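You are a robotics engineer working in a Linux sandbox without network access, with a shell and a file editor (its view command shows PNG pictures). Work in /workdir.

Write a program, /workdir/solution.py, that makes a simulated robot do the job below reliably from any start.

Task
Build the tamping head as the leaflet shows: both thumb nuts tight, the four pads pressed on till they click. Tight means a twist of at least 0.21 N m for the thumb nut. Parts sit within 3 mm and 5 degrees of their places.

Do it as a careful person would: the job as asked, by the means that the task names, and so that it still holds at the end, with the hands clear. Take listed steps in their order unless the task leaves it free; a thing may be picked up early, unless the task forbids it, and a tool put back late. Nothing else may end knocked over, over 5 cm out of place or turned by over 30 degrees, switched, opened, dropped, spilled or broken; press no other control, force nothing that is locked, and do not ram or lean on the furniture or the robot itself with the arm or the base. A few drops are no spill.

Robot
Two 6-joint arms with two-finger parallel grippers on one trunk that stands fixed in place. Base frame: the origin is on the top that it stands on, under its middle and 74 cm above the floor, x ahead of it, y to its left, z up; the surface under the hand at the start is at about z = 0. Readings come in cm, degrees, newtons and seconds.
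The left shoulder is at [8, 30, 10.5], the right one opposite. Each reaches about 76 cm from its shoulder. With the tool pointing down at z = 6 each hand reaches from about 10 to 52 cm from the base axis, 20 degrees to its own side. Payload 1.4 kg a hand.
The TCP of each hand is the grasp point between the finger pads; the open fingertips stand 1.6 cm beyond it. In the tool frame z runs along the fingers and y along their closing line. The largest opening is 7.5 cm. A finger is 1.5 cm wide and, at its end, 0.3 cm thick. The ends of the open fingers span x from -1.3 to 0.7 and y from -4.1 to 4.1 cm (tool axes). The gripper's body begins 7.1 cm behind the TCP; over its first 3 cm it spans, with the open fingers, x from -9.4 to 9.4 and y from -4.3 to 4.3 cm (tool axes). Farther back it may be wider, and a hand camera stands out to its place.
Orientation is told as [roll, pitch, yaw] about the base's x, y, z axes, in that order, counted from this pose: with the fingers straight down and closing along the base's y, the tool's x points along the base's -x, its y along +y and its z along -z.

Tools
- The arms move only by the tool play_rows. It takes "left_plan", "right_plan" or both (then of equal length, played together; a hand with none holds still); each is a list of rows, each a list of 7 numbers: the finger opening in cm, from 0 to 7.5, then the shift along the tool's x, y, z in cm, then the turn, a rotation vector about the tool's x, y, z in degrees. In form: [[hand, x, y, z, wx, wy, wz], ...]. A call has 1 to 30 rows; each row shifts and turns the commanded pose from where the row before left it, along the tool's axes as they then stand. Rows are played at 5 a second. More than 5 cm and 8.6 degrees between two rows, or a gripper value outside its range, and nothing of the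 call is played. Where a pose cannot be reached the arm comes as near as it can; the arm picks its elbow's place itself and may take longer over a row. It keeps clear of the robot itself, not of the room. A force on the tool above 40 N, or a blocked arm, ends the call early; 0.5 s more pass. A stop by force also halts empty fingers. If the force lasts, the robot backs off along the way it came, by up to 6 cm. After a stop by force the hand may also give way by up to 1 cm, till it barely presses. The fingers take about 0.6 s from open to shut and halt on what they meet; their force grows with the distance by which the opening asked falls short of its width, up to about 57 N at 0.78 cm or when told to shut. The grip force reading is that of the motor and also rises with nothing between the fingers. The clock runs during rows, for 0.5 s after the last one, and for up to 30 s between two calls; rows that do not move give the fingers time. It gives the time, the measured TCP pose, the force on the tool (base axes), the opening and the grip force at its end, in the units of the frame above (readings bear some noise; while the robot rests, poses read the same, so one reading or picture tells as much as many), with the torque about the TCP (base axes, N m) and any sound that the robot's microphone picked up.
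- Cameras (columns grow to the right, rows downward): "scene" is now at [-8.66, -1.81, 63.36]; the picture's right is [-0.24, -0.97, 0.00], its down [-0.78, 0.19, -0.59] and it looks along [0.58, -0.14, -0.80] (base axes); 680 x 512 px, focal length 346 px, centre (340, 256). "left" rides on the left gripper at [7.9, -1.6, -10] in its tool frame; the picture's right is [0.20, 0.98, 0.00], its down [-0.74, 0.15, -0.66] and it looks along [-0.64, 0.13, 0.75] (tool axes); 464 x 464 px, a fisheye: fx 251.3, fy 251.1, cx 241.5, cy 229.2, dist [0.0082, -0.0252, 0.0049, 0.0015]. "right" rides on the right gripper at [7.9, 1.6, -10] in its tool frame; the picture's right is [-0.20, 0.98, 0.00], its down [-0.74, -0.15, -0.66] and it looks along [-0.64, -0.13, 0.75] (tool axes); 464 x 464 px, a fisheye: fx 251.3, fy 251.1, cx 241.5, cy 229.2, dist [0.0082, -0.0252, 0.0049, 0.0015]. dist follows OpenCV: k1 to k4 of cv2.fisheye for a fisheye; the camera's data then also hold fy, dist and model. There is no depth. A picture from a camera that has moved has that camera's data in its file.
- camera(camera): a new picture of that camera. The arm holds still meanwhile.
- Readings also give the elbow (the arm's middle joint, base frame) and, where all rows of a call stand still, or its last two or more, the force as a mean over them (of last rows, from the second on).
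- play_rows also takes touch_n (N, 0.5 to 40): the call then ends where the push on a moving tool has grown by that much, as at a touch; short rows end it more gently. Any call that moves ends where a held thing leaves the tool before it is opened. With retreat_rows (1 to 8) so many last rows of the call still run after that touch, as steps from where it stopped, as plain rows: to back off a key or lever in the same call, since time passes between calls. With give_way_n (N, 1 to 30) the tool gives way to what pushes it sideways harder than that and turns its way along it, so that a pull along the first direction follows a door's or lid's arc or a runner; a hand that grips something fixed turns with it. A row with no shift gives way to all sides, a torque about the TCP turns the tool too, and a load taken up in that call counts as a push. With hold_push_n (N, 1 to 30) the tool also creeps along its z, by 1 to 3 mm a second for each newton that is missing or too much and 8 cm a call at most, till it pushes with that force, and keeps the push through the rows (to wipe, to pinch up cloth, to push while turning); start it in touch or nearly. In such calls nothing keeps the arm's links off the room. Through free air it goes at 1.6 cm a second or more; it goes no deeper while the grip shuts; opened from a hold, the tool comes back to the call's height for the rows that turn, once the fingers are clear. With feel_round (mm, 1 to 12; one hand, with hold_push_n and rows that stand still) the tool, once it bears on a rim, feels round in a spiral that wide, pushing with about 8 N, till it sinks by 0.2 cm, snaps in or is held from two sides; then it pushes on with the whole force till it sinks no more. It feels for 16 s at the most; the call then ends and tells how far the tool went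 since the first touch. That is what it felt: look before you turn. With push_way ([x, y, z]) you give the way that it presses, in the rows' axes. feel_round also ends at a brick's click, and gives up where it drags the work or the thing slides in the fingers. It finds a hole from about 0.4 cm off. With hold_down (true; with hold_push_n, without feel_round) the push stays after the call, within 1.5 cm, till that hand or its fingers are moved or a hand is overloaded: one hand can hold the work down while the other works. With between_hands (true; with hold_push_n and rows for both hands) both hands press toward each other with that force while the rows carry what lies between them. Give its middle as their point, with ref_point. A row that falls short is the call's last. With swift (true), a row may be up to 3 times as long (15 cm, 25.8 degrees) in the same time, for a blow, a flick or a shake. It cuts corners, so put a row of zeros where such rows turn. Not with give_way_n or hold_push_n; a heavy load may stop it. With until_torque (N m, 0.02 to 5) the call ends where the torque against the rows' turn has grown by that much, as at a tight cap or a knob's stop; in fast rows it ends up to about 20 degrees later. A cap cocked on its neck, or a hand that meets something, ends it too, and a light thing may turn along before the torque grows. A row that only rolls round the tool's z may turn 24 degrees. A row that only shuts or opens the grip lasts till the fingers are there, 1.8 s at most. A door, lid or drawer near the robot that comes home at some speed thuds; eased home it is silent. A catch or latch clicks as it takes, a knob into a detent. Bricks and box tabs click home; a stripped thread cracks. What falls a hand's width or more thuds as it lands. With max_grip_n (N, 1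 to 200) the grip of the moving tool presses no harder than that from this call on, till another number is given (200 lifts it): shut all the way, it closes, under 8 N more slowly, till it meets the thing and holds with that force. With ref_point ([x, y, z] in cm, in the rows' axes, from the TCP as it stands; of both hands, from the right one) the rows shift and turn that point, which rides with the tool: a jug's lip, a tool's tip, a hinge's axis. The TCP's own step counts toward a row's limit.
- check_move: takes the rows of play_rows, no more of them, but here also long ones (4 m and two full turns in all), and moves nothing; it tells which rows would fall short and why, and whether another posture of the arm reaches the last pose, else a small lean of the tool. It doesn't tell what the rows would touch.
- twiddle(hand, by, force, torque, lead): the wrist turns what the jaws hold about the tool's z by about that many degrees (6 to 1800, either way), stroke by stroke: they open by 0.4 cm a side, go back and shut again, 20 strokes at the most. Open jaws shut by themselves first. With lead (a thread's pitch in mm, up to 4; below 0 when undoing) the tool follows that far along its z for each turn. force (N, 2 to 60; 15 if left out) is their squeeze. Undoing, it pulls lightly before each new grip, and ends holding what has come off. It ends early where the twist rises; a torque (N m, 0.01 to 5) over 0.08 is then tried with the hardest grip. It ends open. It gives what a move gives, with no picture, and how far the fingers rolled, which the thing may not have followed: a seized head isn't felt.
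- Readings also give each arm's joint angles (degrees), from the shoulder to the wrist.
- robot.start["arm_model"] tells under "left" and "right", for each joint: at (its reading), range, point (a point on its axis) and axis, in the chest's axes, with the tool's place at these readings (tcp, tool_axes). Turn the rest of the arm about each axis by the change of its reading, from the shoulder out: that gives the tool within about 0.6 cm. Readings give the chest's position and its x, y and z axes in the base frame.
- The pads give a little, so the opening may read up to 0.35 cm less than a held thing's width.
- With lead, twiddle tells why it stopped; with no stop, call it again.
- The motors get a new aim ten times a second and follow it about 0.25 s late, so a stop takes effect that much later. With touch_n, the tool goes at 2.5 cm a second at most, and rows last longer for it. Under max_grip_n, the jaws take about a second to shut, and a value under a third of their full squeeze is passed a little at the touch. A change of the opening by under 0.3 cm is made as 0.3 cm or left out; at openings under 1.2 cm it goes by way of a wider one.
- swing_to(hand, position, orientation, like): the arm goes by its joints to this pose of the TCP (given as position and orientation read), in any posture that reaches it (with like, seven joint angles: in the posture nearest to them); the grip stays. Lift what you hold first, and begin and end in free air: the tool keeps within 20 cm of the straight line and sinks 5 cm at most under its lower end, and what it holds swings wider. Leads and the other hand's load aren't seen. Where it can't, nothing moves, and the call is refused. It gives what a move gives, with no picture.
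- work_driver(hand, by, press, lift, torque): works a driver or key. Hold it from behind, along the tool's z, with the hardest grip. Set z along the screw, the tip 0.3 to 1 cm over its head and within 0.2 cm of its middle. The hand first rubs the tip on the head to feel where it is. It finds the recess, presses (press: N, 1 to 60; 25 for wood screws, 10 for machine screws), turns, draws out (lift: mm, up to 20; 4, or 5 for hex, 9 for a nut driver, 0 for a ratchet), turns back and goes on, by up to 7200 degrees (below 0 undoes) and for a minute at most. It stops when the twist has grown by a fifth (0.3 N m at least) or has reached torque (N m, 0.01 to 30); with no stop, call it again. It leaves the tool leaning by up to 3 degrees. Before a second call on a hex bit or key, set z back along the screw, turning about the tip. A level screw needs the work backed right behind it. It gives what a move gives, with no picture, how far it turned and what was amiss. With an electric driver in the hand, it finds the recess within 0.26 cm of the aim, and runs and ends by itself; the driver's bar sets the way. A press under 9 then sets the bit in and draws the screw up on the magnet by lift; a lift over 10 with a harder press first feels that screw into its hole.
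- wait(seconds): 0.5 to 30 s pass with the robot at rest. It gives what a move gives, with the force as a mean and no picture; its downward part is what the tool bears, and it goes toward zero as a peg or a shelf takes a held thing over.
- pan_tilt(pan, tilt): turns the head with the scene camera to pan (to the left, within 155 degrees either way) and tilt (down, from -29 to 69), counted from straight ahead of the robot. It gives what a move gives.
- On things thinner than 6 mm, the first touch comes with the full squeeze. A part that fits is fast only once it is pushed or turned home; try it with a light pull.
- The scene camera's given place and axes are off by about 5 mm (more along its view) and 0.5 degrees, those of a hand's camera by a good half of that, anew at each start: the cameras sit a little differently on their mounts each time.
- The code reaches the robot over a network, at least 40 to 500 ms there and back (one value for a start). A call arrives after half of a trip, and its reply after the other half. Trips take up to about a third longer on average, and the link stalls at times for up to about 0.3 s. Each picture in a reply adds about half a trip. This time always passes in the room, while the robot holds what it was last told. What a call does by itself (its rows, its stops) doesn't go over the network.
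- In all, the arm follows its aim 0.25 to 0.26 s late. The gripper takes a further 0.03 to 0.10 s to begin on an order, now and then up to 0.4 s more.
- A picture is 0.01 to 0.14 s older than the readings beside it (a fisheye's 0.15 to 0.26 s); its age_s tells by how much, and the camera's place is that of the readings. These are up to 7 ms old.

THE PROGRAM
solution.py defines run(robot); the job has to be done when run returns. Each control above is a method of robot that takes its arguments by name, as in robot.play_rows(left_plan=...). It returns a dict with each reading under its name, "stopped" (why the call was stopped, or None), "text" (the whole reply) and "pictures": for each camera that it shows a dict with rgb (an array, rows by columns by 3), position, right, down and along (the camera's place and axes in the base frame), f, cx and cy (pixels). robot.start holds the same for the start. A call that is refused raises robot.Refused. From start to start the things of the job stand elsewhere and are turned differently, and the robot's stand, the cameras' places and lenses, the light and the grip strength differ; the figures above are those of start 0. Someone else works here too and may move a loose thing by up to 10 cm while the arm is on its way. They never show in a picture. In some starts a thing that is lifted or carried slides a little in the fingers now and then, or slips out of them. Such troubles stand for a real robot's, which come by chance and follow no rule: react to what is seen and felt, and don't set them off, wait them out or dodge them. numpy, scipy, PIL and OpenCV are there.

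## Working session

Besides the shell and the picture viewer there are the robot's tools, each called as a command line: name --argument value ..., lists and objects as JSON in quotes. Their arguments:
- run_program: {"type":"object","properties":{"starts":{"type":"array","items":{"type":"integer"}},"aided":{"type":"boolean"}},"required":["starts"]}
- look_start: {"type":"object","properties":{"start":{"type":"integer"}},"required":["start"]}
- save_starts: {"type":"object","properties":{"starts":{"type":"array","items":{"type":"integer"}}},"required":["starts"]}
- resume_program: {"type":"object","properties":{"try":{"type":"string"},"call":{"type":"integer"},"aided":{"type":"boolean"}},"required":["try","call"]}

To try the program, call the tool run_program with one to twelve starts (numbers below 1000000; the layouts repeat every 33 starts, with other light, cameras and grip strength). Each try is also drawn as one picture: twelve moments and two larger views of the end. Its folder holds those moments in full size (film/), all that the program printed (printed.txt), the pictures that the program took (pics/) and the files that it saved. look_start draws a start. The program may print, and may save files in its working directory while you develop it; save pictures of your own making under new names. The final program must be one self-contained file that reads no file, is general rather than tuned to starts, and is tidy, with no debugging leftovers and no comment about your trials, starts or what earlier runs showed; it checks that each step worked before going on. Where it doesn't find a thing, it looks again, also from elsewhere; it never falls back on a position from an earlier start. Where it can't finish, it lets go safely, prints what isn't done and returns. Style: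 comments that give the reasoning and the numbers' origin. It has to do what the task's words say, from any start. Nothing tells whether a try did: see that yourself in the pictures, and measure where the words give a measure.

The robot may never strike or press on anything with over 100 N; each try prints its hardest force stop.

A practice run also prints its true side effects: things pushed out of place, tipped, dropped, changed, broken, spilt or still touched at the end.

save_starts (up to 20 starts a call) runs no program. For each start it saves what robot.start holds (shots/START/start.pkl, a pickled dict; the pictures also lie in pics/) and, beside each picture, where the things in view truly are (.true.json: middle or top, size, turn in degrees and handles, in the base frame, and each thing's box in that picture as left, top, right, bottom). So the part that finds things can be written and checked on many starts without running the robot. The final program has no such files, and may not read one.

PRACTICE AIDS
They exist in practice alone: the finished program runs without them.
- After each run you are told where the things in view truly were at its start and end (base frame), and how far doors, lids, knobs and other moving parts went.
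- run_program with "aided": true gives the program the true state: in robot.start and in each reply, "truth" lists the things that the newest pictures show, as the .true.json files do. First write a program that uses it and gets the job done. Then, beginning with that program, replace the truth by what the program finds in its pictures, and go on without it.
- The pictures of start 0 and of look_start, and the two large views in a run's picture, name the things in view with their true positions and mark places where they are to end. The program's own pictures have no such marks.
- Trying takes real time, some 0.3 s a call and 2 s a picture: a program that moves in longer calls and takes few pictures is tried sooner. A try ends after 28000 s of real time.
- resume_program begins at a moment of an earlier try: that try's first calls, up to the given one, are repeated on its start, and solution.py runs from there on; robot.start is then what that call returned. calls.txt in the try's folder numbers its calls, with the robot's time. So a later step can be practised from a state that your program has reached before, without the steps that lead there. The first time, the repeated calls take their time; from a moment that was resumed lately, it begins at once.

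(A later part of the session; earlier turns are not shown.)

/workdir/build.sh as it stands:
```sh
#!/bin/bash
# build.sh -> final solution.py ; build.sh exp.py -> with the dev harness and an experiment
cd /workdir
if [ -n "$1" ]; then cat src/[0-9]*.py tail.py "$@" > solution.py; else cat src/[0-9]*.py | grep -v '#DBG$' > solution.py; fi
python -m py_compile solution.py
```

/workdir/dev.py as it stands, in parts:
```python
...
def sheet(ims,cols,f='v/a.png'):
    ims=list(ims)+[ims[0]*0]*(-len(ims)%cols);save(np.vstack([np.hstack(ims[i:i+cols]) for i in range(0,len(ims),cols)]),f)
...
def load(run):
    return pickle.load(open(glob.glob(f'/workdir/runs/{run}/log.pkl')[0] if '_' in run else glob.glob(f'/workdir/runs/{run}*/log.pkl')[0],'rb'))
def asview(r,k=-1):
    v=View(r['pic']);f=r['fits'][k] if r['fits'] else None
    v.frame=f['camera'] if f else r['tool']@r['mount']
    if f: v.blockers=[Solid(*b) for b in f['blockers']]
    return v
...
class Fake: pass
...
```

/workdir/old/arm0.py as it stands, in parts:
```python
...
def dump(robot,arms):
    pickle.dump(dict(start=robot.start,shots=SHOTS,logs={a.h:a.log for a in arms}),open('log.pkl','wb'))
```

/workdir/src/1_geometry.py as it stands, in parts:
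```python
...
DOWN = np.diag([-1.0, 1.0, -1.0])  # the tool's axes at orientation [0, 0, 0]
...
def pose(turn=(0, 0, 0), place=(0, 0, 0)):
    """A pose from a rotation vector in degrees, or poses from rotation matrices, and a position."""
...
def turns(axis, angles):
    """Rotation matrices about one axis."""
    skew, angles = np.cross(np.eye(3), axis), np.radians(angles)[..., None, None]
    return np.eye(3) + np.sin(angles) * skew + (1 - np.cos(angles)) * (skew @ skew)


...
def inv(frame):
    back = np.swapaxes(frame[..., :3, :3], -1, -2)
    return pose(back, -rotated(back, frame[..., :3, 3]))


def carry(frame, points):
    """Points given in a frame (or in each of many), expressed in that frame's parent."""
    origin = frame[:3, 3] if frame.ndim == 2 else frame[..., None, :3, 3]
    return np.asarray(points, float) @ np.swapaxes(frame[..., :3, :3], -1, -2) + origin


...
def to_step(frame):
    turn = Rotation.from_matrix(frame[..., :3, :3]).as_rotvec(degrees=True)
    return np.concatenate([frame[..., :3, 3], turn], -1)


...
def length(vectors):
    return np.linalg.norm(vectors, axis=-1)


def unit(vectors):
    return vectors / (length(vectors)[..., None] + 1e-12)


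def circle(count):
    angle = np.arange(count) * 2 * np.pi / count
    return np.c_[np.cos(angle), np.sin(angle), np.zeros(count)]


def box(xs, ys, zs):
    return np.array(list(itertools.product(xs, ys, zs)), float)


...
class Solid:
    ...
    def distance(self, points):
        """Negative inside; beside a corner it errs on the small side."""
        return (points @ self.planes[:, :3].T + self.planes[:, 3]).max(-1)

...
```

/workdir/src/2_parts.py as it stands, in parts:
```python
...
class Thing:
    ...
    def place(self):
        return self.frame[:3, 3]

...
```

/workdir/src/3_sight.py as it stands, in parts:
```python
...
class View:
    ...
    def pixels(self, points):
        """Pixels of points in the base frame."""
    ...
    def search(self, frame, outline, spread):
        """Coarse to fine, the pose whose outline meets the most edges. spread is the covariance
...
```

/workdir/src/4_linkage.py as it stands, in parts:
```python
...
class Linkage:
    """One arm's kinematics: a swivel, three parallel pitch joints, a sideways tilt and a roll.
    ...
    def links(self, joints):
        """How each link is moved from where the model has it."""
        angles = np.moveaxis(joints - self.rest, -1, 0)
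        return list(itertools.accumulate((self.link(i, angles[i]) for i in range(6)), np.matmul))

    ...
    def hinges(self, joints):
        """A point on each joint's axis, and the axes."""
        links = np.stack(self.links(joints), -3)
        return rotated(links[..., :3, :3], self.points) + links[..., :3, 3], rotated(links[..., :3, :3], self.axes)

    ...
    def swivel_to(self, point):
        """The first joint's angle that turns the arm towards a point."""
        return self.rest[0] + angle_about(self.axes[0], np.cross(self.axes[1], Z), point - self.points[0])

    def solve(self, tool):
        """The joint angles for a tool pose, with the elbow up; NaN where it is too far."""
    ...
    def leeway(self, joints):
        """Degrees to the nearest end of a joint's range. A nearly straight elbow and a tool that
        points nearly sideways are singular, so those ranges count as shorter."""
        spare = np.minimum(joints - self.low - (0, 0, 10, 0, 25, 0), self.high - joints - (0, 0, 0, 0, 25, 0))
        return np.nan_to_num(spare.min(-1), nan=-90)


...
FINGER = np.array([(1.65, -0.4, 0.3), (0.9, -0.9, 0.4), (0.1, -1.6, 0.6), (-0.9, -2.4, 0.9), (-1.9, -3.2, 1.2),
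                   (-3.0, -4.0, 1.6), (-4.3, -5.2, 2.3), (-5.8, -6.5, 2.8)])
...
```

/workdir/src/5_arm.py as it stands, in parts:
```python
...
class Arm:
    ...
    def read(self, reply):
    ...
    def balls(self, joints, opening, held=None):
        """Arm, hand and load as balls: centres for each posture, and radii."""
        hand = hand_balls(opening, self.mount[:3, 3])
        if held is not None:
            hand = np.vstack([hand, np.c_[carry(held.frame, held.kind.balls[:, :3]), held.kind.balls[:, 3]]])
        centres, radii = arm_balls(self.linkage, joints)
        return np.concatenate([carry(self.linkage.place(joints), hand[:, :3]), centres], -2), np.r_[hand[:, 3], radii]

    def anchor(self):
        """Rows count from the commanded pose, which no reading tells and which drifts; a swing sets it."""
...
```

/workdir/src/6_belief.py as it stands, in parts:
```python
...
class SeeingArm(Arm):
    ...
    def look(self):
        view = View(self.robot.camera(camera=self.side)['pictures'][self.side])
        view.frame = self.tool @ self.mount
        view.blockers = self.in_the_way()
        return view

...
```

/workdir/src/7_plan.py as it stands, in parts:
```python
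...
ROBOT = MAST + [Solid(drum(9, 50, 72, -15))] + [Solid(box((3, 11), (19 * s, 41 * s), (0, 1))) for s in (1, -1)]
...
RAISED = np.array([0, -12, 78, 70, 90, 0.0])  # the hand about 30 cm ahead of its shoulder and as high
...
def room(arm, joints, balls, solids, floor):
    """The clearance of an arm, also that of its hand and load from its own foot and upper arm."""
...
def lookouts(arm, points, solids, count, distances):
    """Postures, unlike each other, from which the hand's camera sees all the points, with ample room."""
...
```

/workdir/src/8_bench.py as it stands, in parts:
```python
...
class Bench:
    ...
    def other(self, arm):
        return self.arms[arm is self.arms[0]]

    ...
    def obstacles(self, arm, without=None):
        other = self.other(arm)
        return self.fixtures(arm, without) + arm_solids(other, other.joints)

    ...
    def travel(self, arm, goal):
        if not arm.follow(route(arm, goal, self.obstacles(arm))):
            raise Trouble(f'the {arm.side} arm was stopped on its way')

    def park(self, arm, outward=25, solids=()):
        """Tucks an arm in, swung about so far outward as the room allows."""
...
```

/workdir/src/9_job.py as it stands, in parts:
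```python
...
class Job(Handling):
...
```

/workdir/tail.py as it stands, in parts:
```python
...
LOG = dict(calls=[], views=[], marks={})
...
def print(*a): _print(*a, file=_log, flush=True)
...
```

```bash
cd /workdir && for s in 0 1 3 5 6 10 17 21; do echo == $s; grep  "TROUBLE\|moved\|survey\|calibr\|REFUSED" runs/030_start$s/log.txt | cut -c1-170 | uniq | head -16; done
```

```text
== 0
survey None ['pad'] [('leaflet', 52.0, -16.0), ('piston holder', 40.0, 17.0), ('carton', 66.0, -57.0)]
survey -25 ['pad'] [('leaflet', 53.0, -16.0), ('piston holder', 40.0, 17.0), ('carton', 65.0, -57.0)]
survey 20 [] [('leaflet', 53.0, -16.0), ('piston holder', 40.0, 17.0), ('carton', 65.0, -57.0)]
calibrated left True 7 [-0.2   0.45 -0.14  0.56 -0.1  -1.78] [ 32.47 -12.8   -0.    -0.    -0.    92.66]
calibrated right True 7 [ 0.19 -0.36  0.69  0.78 -0.42  4.53] [ 32.2  -12.41   0.     0.    -0.    91.96]
TROUBLE a barrel is not between the fingers 115 ~~~~~~~~~^^^^^^^^^^^^^^^^^
TROUBLE the left hand cannot get there 119 ^^^^^^^^^^^^^^^^^^^^^^^^^^^^^^^^^^^^^^^^
moved barrel [54.32 17.8  -0.21] [49.29 15.6  -0.14]
TROUBLE a barrel has been moved 121 ~~~~~~~~~^^^^^^^^^^^^^^^^^
Trying again, as a barrel has been moved.
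TROUBLE the right hand cannot get there 248 (kind), self.fixtures(arm), 1.5), tools)
TROUBLE a piston rod sticks above its place 256 ~~~~~~~~~^^^^^^^^^^^^^^^^^^^
TROUBLE a piston rod sticks above its place 266 ~~~~~~~~~^^^^^^^^^^^^^^^^^^^
TROUBLE a piston rod sticks above its place 276 ~~~~~~~~~^^^^^^^^^^^^^^^^^^^
TROUBLE a piston rod sticks above its place 286 ~~~~~~~~~^^^^^^^^^^^^^^^^^^^
TROUBLE a piston rod sticks above its place 295 ~~~~~~~~~^^^^^^^^^^^^^^^^^^^
== 1
survey None ['thumb nut', 'pad'] [('leaflet', 53.0, -30.0), ('piston holder', 41.0, 7.0)]
survey -25 ['thumb nut', 'pad'] [('leaflet', 54.0, -30.0), ('piston holder', 41.0, 7.0)]
survey 20 [] [('leaflet', 54.0, -30.0), ('piston holder', 41.0, 7.0)]
calibrated left True 7 [ 0.67  0.79 -0.59  1.77  0.64 -0.34] [ 41.24 -21.43  -0.    -0.     0.    69.04]
calibrated right True 7 [-0.51 -0.14  0.72  3.13  0.06 -3.26] [ 40.72 -21.93  -0.    -0.    -0.    68.63]
  #124 swing_to REFUSED it found no way there; nothing moved
  #126 swing_to REFUSED it found no way there; nothing moved
  #128 swing_to REFUSED it found no way there; nothing moved
  #130 swing_to REFUSED it found no way there; nothing moved
  #132 swing_to REFUSED it found no way there; nothing moved
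  #134 swing_to REFUSED it found no way there; nothing moved
  #136 swing_to REFUSED it found no way there; nothing moved
TROUBLE the right hand cannot get there 329 (kind), self.fixtures(arm), 1.5), tools)
TROUBLE a piston rod sticks above its place 337 ~~~~~~~~~^^^^^^^^^^^^^^^^^^^
TROUBLE a piston rod sticks above its place 346 ~~~~~~~~~^^^^^^^^^^^^^^^^^^^
TROUBLE a piston rod sticks above its place 355 ~~~~~~~~~^^^^^^^^^^^^^^^^^^^
== 3
survey None ['barrel', 'piston rod'] [('leaflet', 50.0, -6.0), ('piston holder', 62.0, 26.0)]
survey -25 ['barrel'] [('leaflet', 50.0, -7.0), ('piston holder', 62.0, 26.0), ('carton', -25.0, -48.0)]
survey 20 ['barrel'] [('leaflet', 50.0, -7.0), ('piston holder', 62.0, 26.0), ('carton', -25.0, -48.0)]
calibrated left True 7 [-0.3   1.77 -2.17  0.09  1.02  1.27] [33.7   7.49 -0.   -0.    0.   52.44]
calibrated right True 7 [ 0.24 -0.2   0.66 -0.23  1.77  1.28] [32.86  7.18  0.    0.    0.   52.19]
survey None ['barrel'] [('leaflet', 50.0, -7.0), ('piston holder', 62.0, 26.0), ('carton', -25.0, -48.0)]
survey -25 ['barrel'] [('leaflet', 50.0, -7.0), ('piston holder', 62.0, 26.0), ('carton', -25.0, -48.0)]
survey 20 ['barrel'] [('leaflet', 50.0, -7.0), ('piston holder', 62.0, 26.0), ('carton', -25.0, -48.0)]
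TROUBLE no barrel is to be seen 162 return step(*arguments)
survey None ['barrel'] [('leaflet', 50.0, -7.0), ('piston holder', 62.0, 26.0), ('carton', -25.0, -48.0)]
survey -25 ['barrel'] [('leaflet', 50.0, -7.0), ('piston holder', 62.0, 26.0), ('carton', -25.0, -48.0)]
survey 20 ['barrel'] [('leaflet', 50.0, -7.0), ('piston holder', 62.0, 26.0), ('carton', -25.0, -48.0)]
TROUBLE no barrel is to be seen 182 return step(*arguments)
survey None ['barrel'] [('leaflet', 50.0, -7.0), ('piston holder', 62.0, 26.0), ('carton', -25.0, -48.0)]
survey -25 ['barrel'] [('leaflet', 50.0, -7.0), ('piston holder', 62.0, 26.0), ('carton', -25.0, -48.0)]
survey 20 ['barrel'] [('leaflet', 50.0, -7.0), ('piston holder', 62.0, 26.0), ('carton', -25.0, -48.0)]
== 5
survey None [] [('leaflet', 56.0, 0.0), ('piston holder', 41.0, 28.0), ('carton', 66.0, -48.0)]
survey -25 [] [('leaflet', 56.0, 0.0), ('piston holder', 42.0, 28.0), ('carton', 68.0, -49.0)]
survey 20 [] [('leaflet', 56.0, 0.0), ('piston holder', 41.0, 27.0), ('carton', 68.0, -49.0)]
calibrated left True 7 [ 0.86 -0.24  0.36 -2.47  0.35 -1.18] [33.13 -5.96 -0.   -0.    0.   92.39]
calibrated right True 7 [-0.17  0.36 -0.56  0.95  1.32 -2.71] [32.76 -6.48 -0.   -0.   -0.   92.67]
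TROUBLE no arm can get a guide plate to its place 289 ~~~~~~~~~^^^^^^^^^^^^^
TROUBLE no arm can get a guide plate to its place 290 ~~~~~~~~~^^^^^^^^^^^^^
== 6
survey None [] [('leaflet', 50.0, 8.0), ('piston holder', 40.0, 27.0), ('carton', 66.0, -49.0)]
survey -25 [] [('leaflet', 50.0, 8.0), ('piston holder', 40.0, 27.0), ('carton', 66.0, -49.0)]
survey 20 [] [('leaflet', 50.0, 9.0), ('piston holder', 41.0, 27.0), ('carton', 66.0, -49.0)]
calibrated left True 7 [-0.65 -0.19  0.71  2.54  0.38  0.36] [36.14 -0.68 -0.   -0.    0.   87.63]
calibrated right True 7 [ 0.08  0.16 -0.29  2.2  -1.62 -0.09] [35.69 -0.9  -0.   -0.   -0.   87.19]
TROUBLE a barrel is not between the fingers 112 ~~~~~~~~~^^^^^^^^^^^^^^^^^
moved barrel [19.26 16.24 -0.01] [20.83  7.05  0.01]
TROUBLE a guide plate sticks above its place 324 ~~~~~~~~~^^^^^^^^^^^
TROUBLE a guide plate does not go in 426 = self.enter(arm, self.bring(arm, seat))
TROUBLE no arm can get a thumb nut to its place 491 ~~~~~~~~~^^^^^^^^^^^^^
== 10
survey None ['piston rod'] [('leaflet', 56.0, -6.0), ('piston holder', 40.0, 27.0), ('carton', 66.0, -48.0)]
survey -25 [] [('leaflet', 56.0, -6.0), ('piston holder', 40.0, 27.0), ('carton', 66.0, -48.0)]
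survey 20 [] [('leaflet', 56.0, -6.0), ('piston holder', 40.0, 27.0), ('carton', 66.0, -48.0)]
calibrated left True 7 [ 0.22 -0.08 -0.32 -0.87 -0.84  1.99] [30.93 -0.72 -0.   -0.   -0.   91.05]
calibrated right True 7 [ 0.03  0.08  0.52  1.35 -0.55  3.35] [29.77 -0.14  0.    0.    0.   91.31]
moved barrel [48.8 31.2  0. ] [47.41 23.14 -0.04]
TROUBLE a barrel has been moved 112 ~~~~~~~~~^^^^^^^^^^^^^^^^^
Trying again, as a barrel has been moved.
TROUBLE the left hand cannot get there 298 ^^^^^^^^^^^^^^^^^^^^^^^^^^^^^^^^^^^^^^^^
TROUBLE no arm can get a guide plate to its place 298 ~~~~~~~~~^^^^^^^^^^^^^
== 17
survey None ['barrel'] [('piston holder', 17.0, 12.0), ('carton', 89.0, -22.0)]
survey -25 ['barrel'] [('piston holder', 17.0, 12.0), ('carton', 89.0, -22.0)]
survey 20 [] [('piston holder', 17.0, 13.0), ('carton', 89.0, -22.0)]
calibrated left True 7 [-1.12 -0.33  1.06  3.46  1.18 -0.57] [ 36.82 -15.57   0.     0.     0.   127.99]
calibrated right True 7 [-0.09  0.92 -1.39  1.31 -1.06 -2.1 ] [ 37.58 -16.19  -0.     0.    -0.   127.2 ]
TROUBLE there is no clear way for the right arm 129 ~~~~~^^^^^^^^^^^^^^^^^^^^^^^^^^^^^^^^
moved barrel [-6.59 -6.3   0.03] [-5.34 -4.97 -0.  ]
TROUBLE a barrel is not between the fingers 135 ~~~~~~~~~^^^^^^^^^^^^^^^^^
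TROUBLE the way to a place is barred 149 ^^^^^^^^^^^^^^^^^^^^^^^^^^^^^^^^^^^^^^^^
TROUBLE there is no clear way for the right arm 185 ~~~~~^^^^^^^^^^^^^^^^^^^^^^^^^^^^^^^^
moved barrel [-5.34 -4.97 -0.  ] [-5.38 -6.03 -0.01]
TROUBLE the way to a place is barred 194 ^^^^^^^^^^^^^^^^^^^^^^^^^^^^^^^^^^^^^^^^
TROUBLE there is no clear way for the right arm 196 ~~~~~^^^^^^^^^^^^^^^^^^^^^^^^^^^^^^^^
TROUBLE a barrel is not between the fingers 201 ~~~~~~~~~^^^^^^^^^^^^^^^^^
== 21
survey None ['piston rod', 'guide plate'] [('carton', 66.0, -37.0), ('carton', 63.0, -58.0), ('piston holder', 23.0, 0.0)]
survey -25 ['piston rod', 'guide plate'] [('carton', 67.0, -38.0), ('carton', 64.0, -58.0), ('leaflet', -9.0, 20.0), ('piston holder', 23.0, 0.0)]
survey 20 [] [('piston holder', 40.0, 38.0), ('carton', 67.0, -38.0), ('carton', 63.0, -58.0), ('leaflet', -9.0, 20.0)]
calibrated left True 7 [ 1.3   0.2  -0.44  1.92  4.05  1.  ] [32.31  8.54 -0.   -0.    0.   89.32]
TROUBLE the right arm was stopped on its way 59 ~~~~~~~~~~~^^^^^^^^^^^^^
survey None ['barrel', 'piston rod'] [('piston holder', 40.0, 38.0), ('carton', 67.0, -38.0), ('carton', 63.0, -58.0), ('leaflet', -9.0, 20.0)]
survey -25 [] [('piston holder', 40.0, 38.0), ('carton', 67.0, -38.0), ('carton', 63.0, -58.0), ('leaflet', -9.0, 20.0)]
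TROUBLE the right arm was stopped on its way 84 ~~~~~~~~~~~^^^^^^^^^^^^^
survey None ['barrel', 'piston rod'] [('piston holder', 40.0, 38.0), ('carton', 67.0, -38.0), ('carton', 63.0, -58.0), ('leaflet', -9.0, 20.0)]
survey -25 [] [('piston holder', 40.0, 38.0), ('carton', 67.0, -38.0), ('carton', 63.0, -58.0), ('leaflet', -9.0, 20.0)]
calibrated right True 7 [ 0.14 -0.26  0.6   0.13 -0.08 -1.76] [32.7   8.21 -0.    0.    0.   89.31]
TROUBLE there is no clear way for the left arm 132 ~~~~~^^^^^^^^^^^^^^^^^^^^^^^^^^^^^^^^
```

```bash
cd /workdir
cat > t.py <<'E'
from dev import *
for s in (1,17,21):
    L=load('030_start%d'%s);k=0
    for n,name,kw,r in L['calls']:
        if r['stopped'] or 'out of reach' in r['text']:
            k+=1
            if k<4:
                h='left' if 'left_plan' in kw else 'right'
                print(s,n,h,len(kw.get(h+'_plan',[])),r['stopped'],[l for l in r['text'].split('\n') if l.split(':')[0] not in r],r[h+'_position'],r[h+'_orientation'],r[h+'_joint angles'],r[('left' if h=='right' else 'right')+'_joint angles'],r['head pan, tilt'])
E
python t.py; grep -n "#[0-9]* play" runs/030_start{1,17,21}/log.txt | cut -c1-400 | head
```

```text
1 121 right 6 None [] [3.48, -5.82, 6.01] [-2.1, -26.0, 118.6] [94.0, -19.0, 0.0, 136.2, 38.1, 81.5, -22.2] [-29.8, -60.4, 0.0, 122.3, 74.3, 87.6, -2.7] [74.9, 55.0]
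1 123 right 6 None [] [3.42, -5.82, 6.01] [-2.1, -26.0, 118.7] [94.1, -19.0, 0.0, 136.2, 38.1, 81.5, -22.2] [-29.8, -60.4, 0.0, 122.3, 74.3, 87.6, -2.7] [74.9, 55.0]
1 125 right 6 None [] [3.42, -5.82, 6.01] [-2.1, -26.0, 118.7] [94.1, -19.0, 0.0, 136.2, 38.1, 81.5, -22.2] [-29.8, -60.4, 0.0, 122.3, 74.3, 87.6, -2.7] [74.9, 55.0]
17 148 left 8 None [] [4.89, 3.86, 6.84] [4.5, -45.0, -125.3] [81.4, -28.2, 0.0, 146.5, 23.1, 64.4, -32.9] [-25.0, -61.0, 0.0, 123.8, 74.5, 90.3, 1.1] [75.1, 55.0]
17 193 right 9 None [] [-5.63, -5.94, 5.55] [4.8, -52.3, 74.5] [133.8, -24.7, 0.0, 150.6, 16.2, 129.4, 42.8] [-23.3, -59.8, 0.0, 121.7, 72.1, 90.1, 1.6] [75.1, 55.0]
21 58 right 30 None [] [22.95, -4.88, 16.93] [-37.4, -3.9, 99.6] [76.6, -4.6, 0.0, 107.1, 57.6, 122.5, -27.5] [-85.8, -61.0, 0.0, 122.9, 73.8, 86.5, 0.6] [75.1, 55.0]
21 83 right 30 None [] [25.74, 7.76, 21.86] [22.3, -0.4, -27.2] [55.6, 17.7, 0.0, 66.3, 73.8, 87.6, 83.1] [-91.7, -60.9, 0.0, 122.6, 73.6, 83.7, -3.9] [50.0, 62.1]
```

View /workdir/runs/030_start17/film.png

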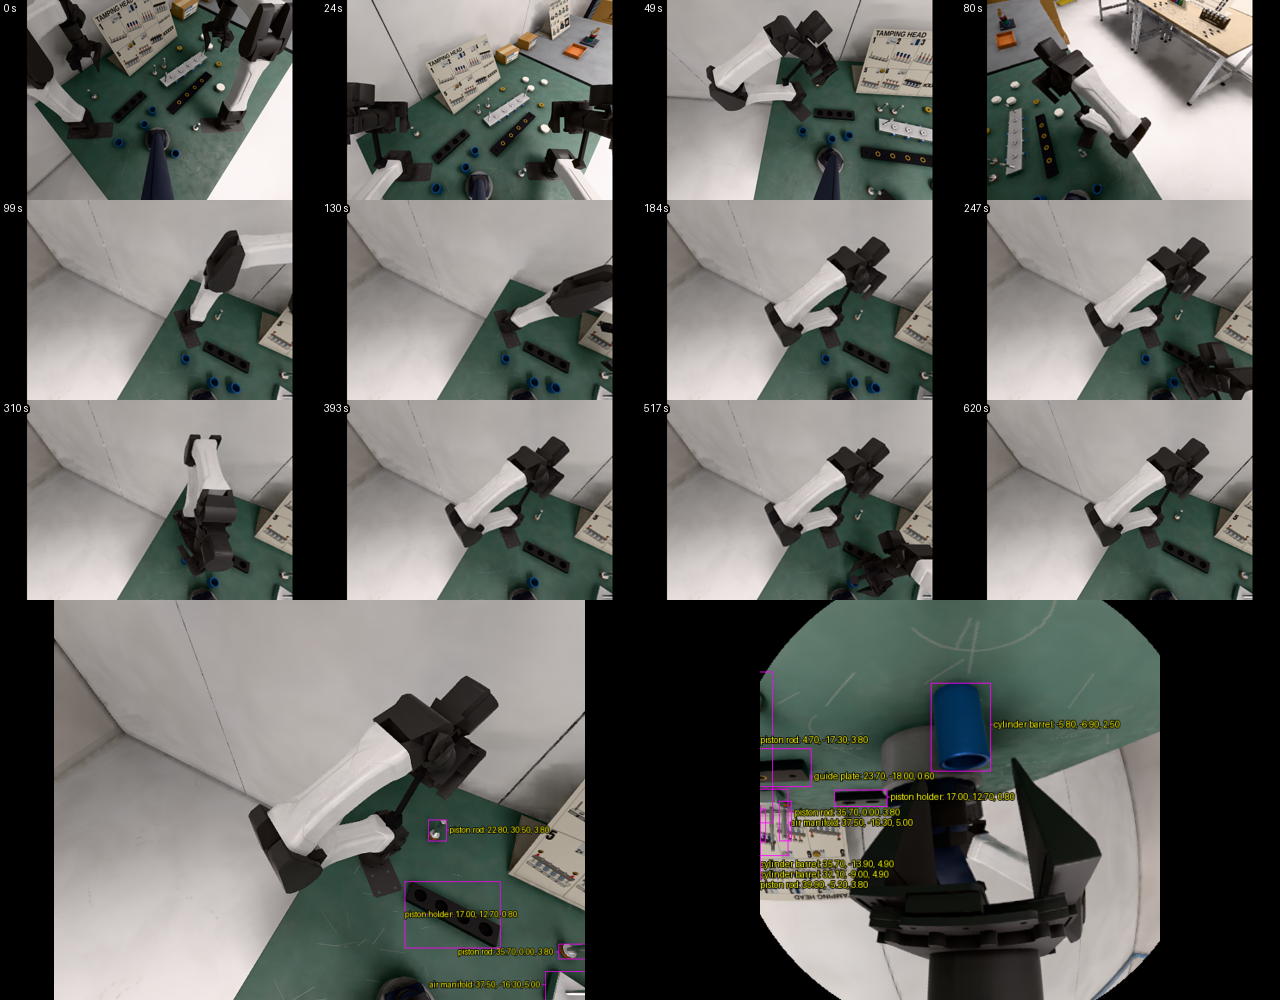

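```bash
cd /workdir && cat > t.py <<'E'
from dev import *
for s in (1,17,21):
    L=load('030_start%d'%s);k=0
    for n,name,kw,r in L['calls']:
        if r['stopped'] or 'out of reach' in r['text']:
            k+=1
            if k<3: print(s,n,[l for l in r['text'].split('\n') if 'reach' in l])
E
python t.py; python - <<'E'
import pickle
s=pickle.load(open('/workdir/shots/0/start.pkl','rb'));m=s['arm_model']['left'];print({k:v for k,v in m.items()});print([k for k in s])
E
```

```text
1 121 ["right hand out of reach, approached as far as the arm can: row 1 (row 1: the arm would meet the robot's body; short by 0.7 cm and 2.0 degrees)"]
1 123 ["right hand out of reach, approached as far as the arm can: row 1 (row 1: the arm would meet the robot's body; short by 0.8 cm and 2.0 degrees)"]
17 148 ["left hand out of reach, approached as far as the arm can: row 4 (row 4: the arm would meet the robot's body; short by 0.4 cm and 0.0 degrees)"]
17 193 ["right hand out of reach, approached as far as the arm can: row 5 (row 5: the arm would meet the robot's body; short by 0.5 cm and 0.0 degrees)"]
21 58 ['right hand out of reach, approached as far as the arm can: row 26 (row 26: the arm would meet the other arm; short by 0.5 cm and 1.0 degrees)']
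21 83 ['right hand out of reach, approached as far as the arm can: row 18 (row 18: the arm would meet the other arm; short by 0.7 cm and 6.0 degrees)']
{'at': [0.64, 24.73, 0.01, 76.08, 79.25, 89.17, 0.72], 'range': [[-148.0, 173.0], [-88.0, 118.0], [0.0, 0.0], [2.0, 175.0], [-88.0, 88.0], [2.0, 178.0], [-118.0, 118.0]], 'point': [[6.0, 30.0, -4.09], [8.0, 29.98, 0.0], [8.0, 29.98, 0.0], [19.04, 29.85, 23.98], [44.23, 29.57, 25.28], [48.18, 29.53, 17.88], [44.22, 29.52, 14.35]], 'axis': [[0.0, 0.0, -1.0], [0.0111, 0.9999, 0.0], [0.0, 0.0, 0.0], [0.0111, 0.9999, 0.0], [0.0111, 0.9999, 0.0], [0.9999, -0.0111, -0.0011], [0.0012, 0.0144, 0.9999]], 'slides': [False, False, False, False, False, False, False], 'tcp': [39.81, 29.33, 1.26], 'tool_axes': [[-1.0, -0.0014, 0.0013], [-0.0014, 0.9999, -0.0144], [-0.0012, -0.0144, -0.9999]]}
['stopped', 'text', 'time', 'left_position', 'left_orientation', 'left_contact_force', 'left_wrist_torque', 'left_finger_gap', 'left_gripper_force', 'left_joint angles', 'left_elbow', 'right_position', 'right_orientation', 'right_contact_force', 'right_wrist_torque', 'right_finger_gap', 'right_gripper_force', 'right_joint angles', 'right_elbow', 'chest position', 'chest axes', 'head pan, tilt', 'pictures', 'arm_model']
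```

```bash
cd /workdir && cat > e5.py <<'E'
import re
def main(robot):
    job=Job(robot);rng=np.random.default_rng(int(robot.start['pictures']['scene']['f']*100))
    for a in job.arms: a.anchor()
    for a in job.arms: job.park(a,10)
    for a in job.arms: a.anchor()
    LOG['probes']=P=[];LOG['start']=robot.start
    for arm in job.arms[::-1]:
      K=arm.linkage;o=job.other(arm);sg=np.sign(K.points[0][1]);n=0
      far=np.array([K.swivel_to(np.array([40,0,0.])),*RAISED[1:]])
      while n<230:
        az=np.radians(rng.uniform(-50,150))*sg;d=np.array([np.cos(az),np.sin(az),0])
        z=rng.choice([1.5,3,5,8,12,18,25]);aim=np.array([rng.uniform(-4,4)-z*.3,rng.uniform(-4,4),z])
        R=turns(Z,rng.uniform(0,360))@turns(Y,-rng.choice([-20,0,0,0,10,20,40,60]))@DOWN
        ts=np.arange(20,-1,-1.);T=pose(R,aim+ts[:,None]*d);J=K.solve(T);ok=K.leeway(J)>3
        g=np.where(ok,room(arm,np.nan_to_num(J),arm.balls(np.nan_to_num(J),7.5),ROBOT[:4],-9),-9)
        own=room(arm,np.nan_to_num(J),arm.balls(np.nan_to_num(J),7.5),[],-9)
        ok&=own>1.5
        c=np.flatnonzero((g>=3.99)&ok)
        if not len(c): continue
        i=c[-1];j=i
        while j+1<len(ts) and ok[j+1] and abs(J[j+1]-J[j]).max()<15 and g[j]>-3.5: j+=1
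        if g[j]>-1.5: continue
        mid=far.copy();mid[4:]=J[i,4:]
        up=J[i].copy();up[1]-=10
        path=np.vstack([np.linspace(arm.command,mid,7),np.linspace(mid,up,9)[1:],J[i][None]]);path=np.clip(path,*K.limits)
        fine=pose(R,np.linspace(T[i,:3,3],T[j,:3,3],15)[1:]);tools=np.concatenate([K.place(path),fine])
        op=rng.choice([7.5,5.8,3.0])
        rows=np.c_[np.full(len(tools)-1,op),to_step(inv(tools[:-1])@tools[1:])]
        try: r=robot._r.check_move(**{arm.side+'_plan':rows.tolist()})
        except robot.Refused as e: print('REF',e);n+=1;continue
        P.append(dict(side=arm.side,tools=tools[1:],text=r['text'],op=op));n+=1
        if n<4: print(r['text'][:600])
    arm=job.arms[1]
    for pts in ([[0,0,0],[0,0,25]],[[-5,0,15],[-10,0,45]]):
      for q in lookouts(arm,np.array(pts,float),job.obstacles(arm),3,(18,30)):
        try: job.travel(arm,q);arm.look()
        except Trouble as e: print(e)
E
./build.sh e5.py
```

```text
(no output)
```

run_program --starts '[0,10]'

```text
start 0: the program ran to its end; ended at 175 s after 483 calls; force stops 0; side effects: none; picture: runs/031_start0/film.png
truly, at the start (base frame, cm): air manifold middle [32.7, -12.9, 5.0], turned -88.0 degrees; cylinder barrel middle [27.3, 13.0, 2.5], turned 71.0 degrees; piston rod middle [46.0, -6.0, 3.8], turned -93.0 degrees; cylinder barrel middle [24.7, 20.1, 2.5], turned -67.0 degrees; piston rod middle [59.8, 10.8, 3.8], turned -145.0 degrees; cylinder barrel middle [47.6, -0.9, 2.5], turned -129.0 degrees; piston rod middle [19.9, 14.7, 3.8], turned -167.0 degrees; cylinder barrel middle [54.3, 17.6, 2.5], turned -174.0 degrees; piston rod middle [47.6, 6.5, 3.8], turned -158.0 degrees; guide plate middle [19.9, -17.8, 0.6], turned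 -110.0 degrees; tamping pad middle [47.4, -44.7, 1.3], turned 23.0 degrees; tamping pad middle [34.1, -49.2, 1.3], turned -152.0 degrees; tamping pad middle [47.4, -20.1, 1.3], turned -72.0 degrees; tamping pad middle [24.1, -38.0, 1.3], turned 120.0 degrees; thumb nut middle [38.9, -32.8, 0.9], turned 21.0 degrees; thumb nut middle [43.2, -12.7, 0.9], turned 131.0 degrees
truly, at the end (base frame, cm): air manifold middle [32.7, -12.9, 5.0], turned -88.0 degrees; cylinder barrel middle [27.3, 13.0, 2.5], turned 71.0 degrees; piston rod middle [46.0, -6.0, 3.8], turned -93.0 degrees; cylinder barrel middle [24.7, 20.1, 2.5], turned -67.0 degrees; piston rod middle [59.8, 10.8, 3.8], turned -145.0 degrees; cylinder barrel middle [47.6, -0.9, 2.5], turned -129.0 degrees; piston rod middle [19.9, 14.7, 3.8], turned -167.0 degrees; cylinder barrel middle [54.3, 17.6, 2.5], turned -174.0 degrees; piston rod middle [47.6, 6.5, 3.8], turned -158.0 degrees; guide plate middle [19.9, -17.8, 0.6], turned -110.0 degrees; tamping pad middle [24.1, -38.0, 1.3], turned 120.0 degrees; thumb nut middle [43.2, -12.7, 0.9], turned 131.0 degrees; piston holder middle [41.0, 17.0, 0.8], turned -90.0 degrees
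ok last [] troubles 0 real 238

start 10: the program ran to its end; ended at 145 s after 483 calls; force stops 0; side effects: none; picture: runs/031_start10/film.png
truly, at the start (base frame, cm): air manifold middle [30.8, -0.5, 5.0], turned -89.0 degrees; cylinder barrel middle [15.9, -0.8, 2.5], turned -9.0 degrees; piston rod middle [42.0, 12.7, 3.8], turned -140.0 degrees; cylinder barrel middle [49.2, 31.0, 2.5], turned 81.0 degrees; piston rod middle [44.2, 7.1, 3.8], turned -93.0 degrees; cylinder barrel middle [9.8, -6.0, 2.5], turned 116.0 degrees; piston rod middle [51.5, -2.3, 3.8], turned 136.0 degrees; cylinder barrel middle [28.8, 34.2, 2.5], turned -18.0 degrees; piston rod middle [12.4, 17.5, 3.8], turned 146.0 degrees; guide plate middle [23.0, -2.0, 0.6], turned -90.0 degrees; tamping pad middle [36.6, -27.7, 1.3], turned -163.0 degrees; tamping pad middle [21.1, -24.1, 1.3], turned -98.0 degrees; tamping pad middle [43.6, -1.2, 1.3], turned 164.0 degrees; tamping pad middle [39.1, -21.0, 1.3], turned 179.0 degrees; thumb nut middle [48.4, -40.1, 0.9], turned -47.0 degrees; thumb nut middle [28.6, -31.8, 0.9], turned 17.0 degrees
truly, at the end (base frame, cm): air manifold middle [30.8, -0.5, 5.0], turned -89.0 degrees; cylinder barrel middle [15.9, -0.8, 2.5], turned -9.0 degrees; piston rod middle [42.0, 12.7, 3.8], turned -140.0 degrees; cylinder barrel middle [49.2, 31.0, 2.5], turned 81.0 degrees; piston rod middle [44.2, 7.1, 3.8], turned -93.0 degrees; cylinder barrel middle [9.8, -6.0, 2.5], turned 116.0 degrees; piston rod middle [51.5, -2.3, 3.8], turned 136.0 degrees; cylinder barrel middle [28.8, 34.2, 2.5], turned -18.0 degrees; piston rod middle [12.4, 17.5, 3.8], turned 146.0 degrees; guide plate middle [23.0, -2.0, 0.6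], turned -90.0 degrees; tamping pad middle [21.1, -24.1, 1.3], turned -98.0 degrees; tamping pad middle [43.6, -1.2, 1.3], turned 164.0 degrees; thumb nut middle [28.6, -31.8, 0.9], turned 17.0 degrees; piston holder middle [41.0, 27.0, 0.8], turned -90.0 degrees
ok last [] troubles 0 real 215
```

```bash
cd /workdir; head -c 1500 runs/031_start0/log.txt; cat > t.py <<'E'
from dev import *
V=load('031_start0')['views']+load('031_start10')['views']
print(len(V))
ims=[]
for r in V[:6]:
    v=asview(r);im=np.clip(v.image,0,255).astype(np.uint8).copy()
    for so in ROBOT[:4]:
        for p in v.pixels(so.corners): cv2.circle(im,tuple(np.int32(p)),2,(255,0,0),-1)
    ims.append(im)
sheet(ims,3)
E
python t.py
```

```text
right hand would fall short: row 24, 25, 26, 27, 28, 29 (row 24: the arm would meet the robot's body; short by 0.9 cm and 0.0 degrees; no clear posture reaches the last pose from here)
right hand would fall short: row 11, 12, 13, 14, 15, 16, 17, 18, 19, 20, 21, 22, 23, 24, 25, 26, 27, 28, 29 (row 11: the arm would meet the robot's body; short by 3.4 cm and 6.0 degrees; no clear posture reaches the last pose from here)
right hand would fall short: row 26, 27, 28, 29 (row 26: the arm would meet the robot's body; short by 0.4 cm and 0.0 degrees; no clear posture reaches the last pose from here)
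left hand would fall short: row 11, 12, 13, 14, 15, 16, 17, 18, 19, 20, 21, 22, 23, 24, 25, 26, 27, 28, 29 (row 11: the arm would meet the robot's body; short by 3.7 cm and 7.0 degrees; no clear posture reaches the last pose from here; it does with the tool turned by [-2.0, -15.0, 3.0] degrees about the base axes)
left hand would fall short: row 24, 25, 26, 27, 28, 29 (row 24: the arm would meet the robot's body; short by 0.8 cm and 0.0 degrees; no clear posture reaches the last pose from here; it does with the tool turned by [-13.0, 19.0, -19.0] degrees about the base axes)
left hand would fall short: row 11, 12, 13, 14, 15, 16, 17, 18, 19, 20, 21, 22, 23, 24, 25, 26, 27, 28, 29 (row 11: the arm would meet the robot's body; short by 2.6 cm and 4.0 degrees; no clear posture reaches the last pose from here; it does with the tool turned by [-13.0, -7.0, 0.0] degrees about the base axes)
12
```

View /workdir/v/a.png

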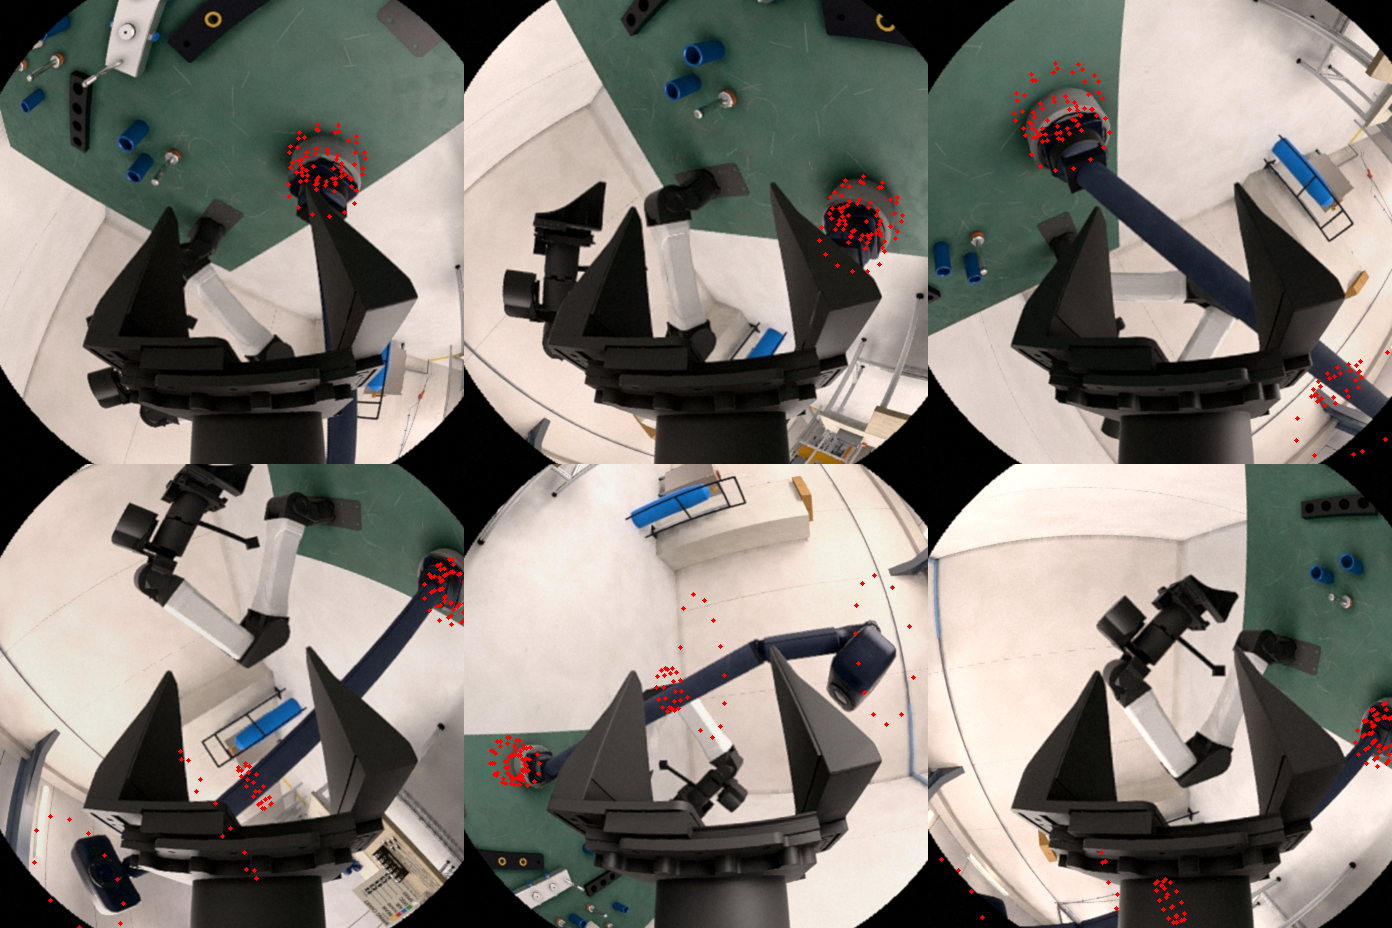

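```bash
cd /workdir && cat > t.py <<'E'
from dev import *
import re
B=[];F=[]
for s in (0,10):
    L=load('031_start%d'%s);st=L['start'];K={h:Linkage(st,h) for h in('left','right')}
    for p in L['probes']:
        m=re.search(r'\(row (\d+): ([^;]*); short by ([\d.]+) cm and ([\d.]+)',p['text']);T=p['tools']
        if not m: F+=[(p['side'],t,p['op'],K[p['side']].solve(t)) for t in T[-1:]];continue
        r=int(m[1])-1
        if r>=15 and 'body' in m[2] and float(m[4])<1:
            d=unit(T[r,:3,3]-T[r-1,:3,3]);t=T[r].copy();t[:3,3]-=d*float(m[3]);B.append((p['side'],t,p['op'],K[p['side']].solve(t)))
        elif r<15 and 'body' in m[2] and len(B)%25==0: print(r,K[p['side']].solve(T[r]),T[r,:3,3],m[3])
print(len(B),len(F));pickle.dump((B,F,st),open('probe.pkl','wb'))
r=Fake();r.start=st;job=Job(r);A={a.side:a for a in job.arms}
G={}
for h,t,op,q in B:
    c,rad=A[h].balls(q,op);D=np.array([so.distance(c)-rad for so in ROBOT[:4]]);i,j=np.unravel_index(D.argmin(),D.shape)
    n=len(rad);grp='arm%d'%(j-n+8) if j>=n-8 else 'cam' if j>=n-11 else 'motor' if j>=n-13 else 'rail' if j>=n-33 else 'finger'
    G.setdefault((grp,i),[]).append(D.min())
for k in sorted(G): print(k,len(G[k]),np.percentile(G[k],[0,10,50,90,100]))
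E
python t.py
```

```text
10 [ 98.37 -13.04 113.06  57.24  90.   110.73] [-2.7  -1.   16.31] 6.1
10 [104.91 -15.65 113.62  37.58 111.25  27.62] [ 1.33 -3.68 18.87] 2.3
10 [110.85 -18.65 108.04  67.86  90.   -94.58] [ 0.28  2.63 19.76] 5.5
11 [123.22 -19.62 114.88  58.13 149.4   77.5 ] [ 1.92  1.61 21.18] 2.4
10 [101.75 -15.77 105.73  67.3   90.    17.21] [-0.32 -6.05 18.15] 1.2
10 [106.65  -4.82  88.91  73.16  90.   -55.  ] [ 0.71  0.26 22.18] 4.3
10 [105.65 -12.05  98.35  63.77 128.58  71.94] [ 4.51  1.62 23.28] 5.4
11 [113.11 -30.11 135.98  32.09 116.19  35.87] [ 0.    3.17 12.61] 5.0
10 [107.28 -17.82 111.67  51.12  93.87  10.7 ] [-2.34  2.19 17.81] 5.8
628 4
('arm7', np.int64(2)) 4 [1.05 1.06 1.31 1.7  1.77]
('cam', np.int64(1)) 2 [-1.58 -1.58 -1.58 -1.58 -1.58]
('cam', np.int64(2)) 103 [-2.73 -2.3  -1.6  -1.    0.01]
('finger', np.int64(0)) 22 [-0.87 -0.79 -0.13  1.09  1.94]
('finger', np.int64(1)) 158 [-1.87 -1.33 -0.5   0.44  1.27]
('finger', np.int64(2)) 44 [-1.98 -0.81 -0.44  0.66  1.51]
('rail', np.int64(1)) 42 [-1.95 -0.98 -0.02  0.27  1.07]
('rail', np.int64(2)) 253 [-3.28 -1.34 -0.3   0.56  1.63]
```

```bash
cd /workdir && cat > t.py <<'E'
from dev import *
from scipy.optimize import least_squares
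B,F,st=pickle.load(open('probe.pkl','rb'))
T=np.array([b[1] for b in B]);op=np.array([b[2] for b in B]);sg=np.array([1 if b[0]=='right' else -1 for b in B])
P=dict(r0=5.5,x0=0,h0=5,bx=4,by=4,bc=0,bh=12,tx=0,tz=10,slope=-.3,tr=3,ty=0,  rx0=-9,rx1=1,ry=7,rz0=-7.1,rz1=-10,rc=1,ft=1,fo=0,mr=3,wr=3,wx=4,wz=-17,rop=0,fy=0)
names=list(P)
def sdbox(d): return length(np.maximum(d,0))+np.minimum(d.max(-1),0)
def mast(p,X_):
    x,y,z=np.moveaxis(X_,-1,0)
    d0=sdbox(np.stack([np.hypot(x-p['x0'],y)-p['r0']+1,z-p['h0']+1],-1))-1
    d1=sdbox(np.stack([abs(x-p['bc'])-p['bx']+1,abs(y)-p['by']+1,z-p['bh']+1],-1))-1
    u=unit(np.array([p['slope'],0,1]));v=X_-(p['tx'],0,p['tz']);d2=length(v-np.maximum(v@u,0)[...,None]*u)-p['tr']
    return np.stack([d0,d1,d2],-1)
g=np.linspace(0,1,9);E=np.array([q for q in box(g,g,[0,.5,1]) if ((q[:2]==0)|(q[:2]==1)).any()])
Fz=np.array([np.interp(np.linspace(0,7,18),np.arange(8),FINGER[:,k]) for k in range(3)]).T
def hand(p):
    n=len(T)
    fin=np.array([(x,s*t,z,s) for z,b,th in Fz for s in(1,-1) for x in(b,(b+.7)/2,.7) for t in (0,th*p['ft']+p['fy'])])
    f=np.tile(fin[:,:3],(n,1,1));f[...,1]+=fin[:,3]*(op[:,None]+p['fo']*(7.5-op[:,None]))/2
    ry=p['ry']-p['rop']*(7.5-op)/2
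    r=np.tile(E*(p['rx1']-p['rx0'],2,p['rz1']-p['rz0'])+(p['rx0'],-1,p['rz0']),(n,1,1));r[...,1]*=ry[:,None]
    c=np.tile([7.9,1.6,-10.],(n,1,1));c[...,1]*=sg[:,None]
    m=np.tile([(-4.4,0,z) for z in(-11,-13,-15,-17,-19)],(n,1,1))
    return [(f,0),(r,0),(c,p['rc']),(m,p['mr'])]
def D(v):
    p=dict(zip(names,v));return np.stack([mast(p,carry(T,h)).min(1)-r for h,r in hand(p)],1)
v0=np.array(list(P.values()),float)
def res(v): return np.r_[D(v).min((1,2)),0.03*(v-v0)]
o=least_squares(res,v0,loss='soft_l1',f_scale=.15,diff_step=None,max_nfev=60)
print({k:round(float(a),2) for k,a in zip(names,o.x)});d=D(o.x);e=d.min((1,2));print(np.percentile(e,[0,2,10,50,90,98,100]))
k=d.reshape(len(d),-1).argmin(1)
for i in np.unique(k): print(['fin','rail','cam','motor'][i//3],['foot','block','tube'][i%3],(k==i).sum(),np.percentile(e[k==i],[0,10,50,90,100]))
E
time python t.py
```

```text
{'r0': 5.46, 'x0': -0.19, 'h0': 6.31, 'bx': 3.04, 'by': 2.33, 'bc': -0.17, 'bh': 10.39, 'tx': -0.9, 'tz': 11.31, 'slope': -0.36, 'tr': 2.26, 'ty': 0.0, 'rx0': -9.59, 'rx1': 0.3, 'ry': 6.69, 'rz0': -6.34, 'rz1': -13.64, 'rc': 1.56, 'ft': 0.74, 'fo': 1.0, 'mr': 3.0, 'wr': 3.0, 'wx': 4.0, 'wz': -17.0, 'rop': 0.02, 'fy': 0.08}
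[-1.77 -0.65 -0.34 -0.    0.47  1.75  2.86]
fin foot 218 [-0.74 -0.19  0.    0.18  0.47]
fin block 39 [-0.21 -0.13 -0.04  0.2   0.5 ]
fin tube 47 [-0.36 -0.16  0.    0.17  0.38]
rail foot 6 [-0.28 -0.2  -0.05  0.2   0.35]
rail block 31 [-0.81 -0.39  0.1   0.51  0.55]
rail tube 211 [-1.77 -0.41 -0.03  1.39  2.86]
cam foot 2 [0.33 0.37 0.53 0.7  0.74]
cam block 4 [-0.51 -0.43 -0.11  0.2   0.28]
cam tube 70 [-0.66 -0.5   0.01  0.42  0.83]
real	0m22.519s
user	0m22.266s
sys	0m2.596s
```

```bash
cd /workdir && python - <<'E'
s=open('t.py').read()
s=s.replace("names=list(P)","""P.update(r0=5.46,h0=6.3,bx=3,by=2.3,bh=10.4,tx=-.9,tz=11.3,slope=-.36,tr=2.26,rx0=-9.6,rx1=.3,ry=6.7,rz0=-6.4,rz1=-9.5,rc=1.5,fo=1,ft=.75,ka=0,kr=4,kb=0,k2=3,ke=0,e2=3,sx0=-8,sx1=-1,sy=4,sz=-13,tyk=1,cz=0,cx=0)
names=list(P)
K={h:Linkage(st,h) for h in('left','right')}
H=[K[b[0]].hinges(b[3]) for b in B];HP=np.array([h[0] for h in H]);HA=np.array([h[1] for h in H]);W=np.array([carry(K[b[0]].links(b[3])[4],K[b[0]].wrist) for b in B])
out=np.sign(((HP[:,4]-W)*HA[:,4]).sum(1))[:,None]*HA[:,4]""")
s=s.replace("    return [(f,0),(r,0),(c,p['rc']),(m,p['mr'])]","""    r2=np.tile(E*(p['sx1']-p['sx0'],2*p['sy'],p['sz']-p['rz0'])+(p['sx0'],-p['sy'],p['rz0']),(n,1,1))
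    loc=lambda q:carry(inv(T),q[:,None])
    return [(f,0),(r,0),(c+(p['cx'],0,p['cz']),p['rc']),(m,p['mr']),(r2,0),(loc(W+out*(4+p['ka'])),p['kr']),(loc(W+out*p['kb']),p['k2']),(loc(HP[:,3]),p['e2'])]""")
s=s.replace("['fin','rail','cam','motor']","['fin','rail','cam','motor','body','j5','wrist','j4']").replace("d2=length(v-np.maximum(v@u,0)[...,None]*u)","d2=length((v-np.maximum(v@u,0)[...,None]*u)*(1,p['tyk'],1))")
open('t.py','w').write(s)
E
time python t.py
```

```text
{'r0': 3.83, 'x0': 1.29, 'h0': 6.26, 'bx': 4.73, 'by': 0.04, 'bc': 1.73, 'bh': 12.09, 'tx': 5.06, 'tz': 1.99, 'slope': -0.38, 'tr': 0.05, 'ty': -0.0, 'rx0': -9.39, 'rx1': -0.26, 'ry': 6.66, 'rz0': -5.22, 'rz1': -14.0, 'rc': 0.42, 'ft': 0.71, 'fo': 0.93, 'mr': 0.05, 'wr': 3.0, 'wx': 4.0, 'wz': -17.0, 'rop': 0.2, 'fy': 0.3, 'ka': -0.11, 'kr': 0.06, 'kb': -1.28, 'k2': 0.08, 'ke': -0.0, 'e2': 0.24, 'sx0': -7.79, 'sx1': 2.23, 'sy': 3.56, 'sz': -15.05, 'tyk': 0.01, 'cz': 0.31, 'cx': 1.11}
[-0.8  -0.3  -0.04 -0.01  0.1   0.45  1.6 ]
fin foot 39 [-0.53 -0.4  -0.02  0.18  0.38]
fin block 62 [-0.04 -0.04 -0.03  0.05  1.09]
fin tube 222 [-0.05 -0.04 -0.02  0.01  0.8 ]
rail foot 1 [0.11 0.11 0.11 0.11 0.11]
rail block 12 [-0.04 -0.04  0.    0.14  0.3 ]
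rail tube 129 [-0.04 -0.03 -0.    0.09  0.35]
cam block 2 [0.04 0.05 0.06 0.07 0.08]
cam tube 58 [-0.41 -0.3  -0.06  0.58  1.6 ]
motor tube 6 [-0.01 -0.01 -0.    0.02  0.03]
body foot 3 [-0.8  -0.64  0.01  0.06  0.07]
body block 14 [-0.04 -0.04  0.04  0.21  0.26]
body tube 72 [-0.05 -0.03 -0.    0.05  0.61]
j5 tube 2 [-0. -0. -0. -0. -0.]
wrist tube 4 [-0.   -0.    0.    0.02  0.03]
j4 tube 2 [-0.15 -0.15 -0.14 -0.13 -0.13]
real	1m34.769s
user	1m28.350s
sys	0m11.145s
```

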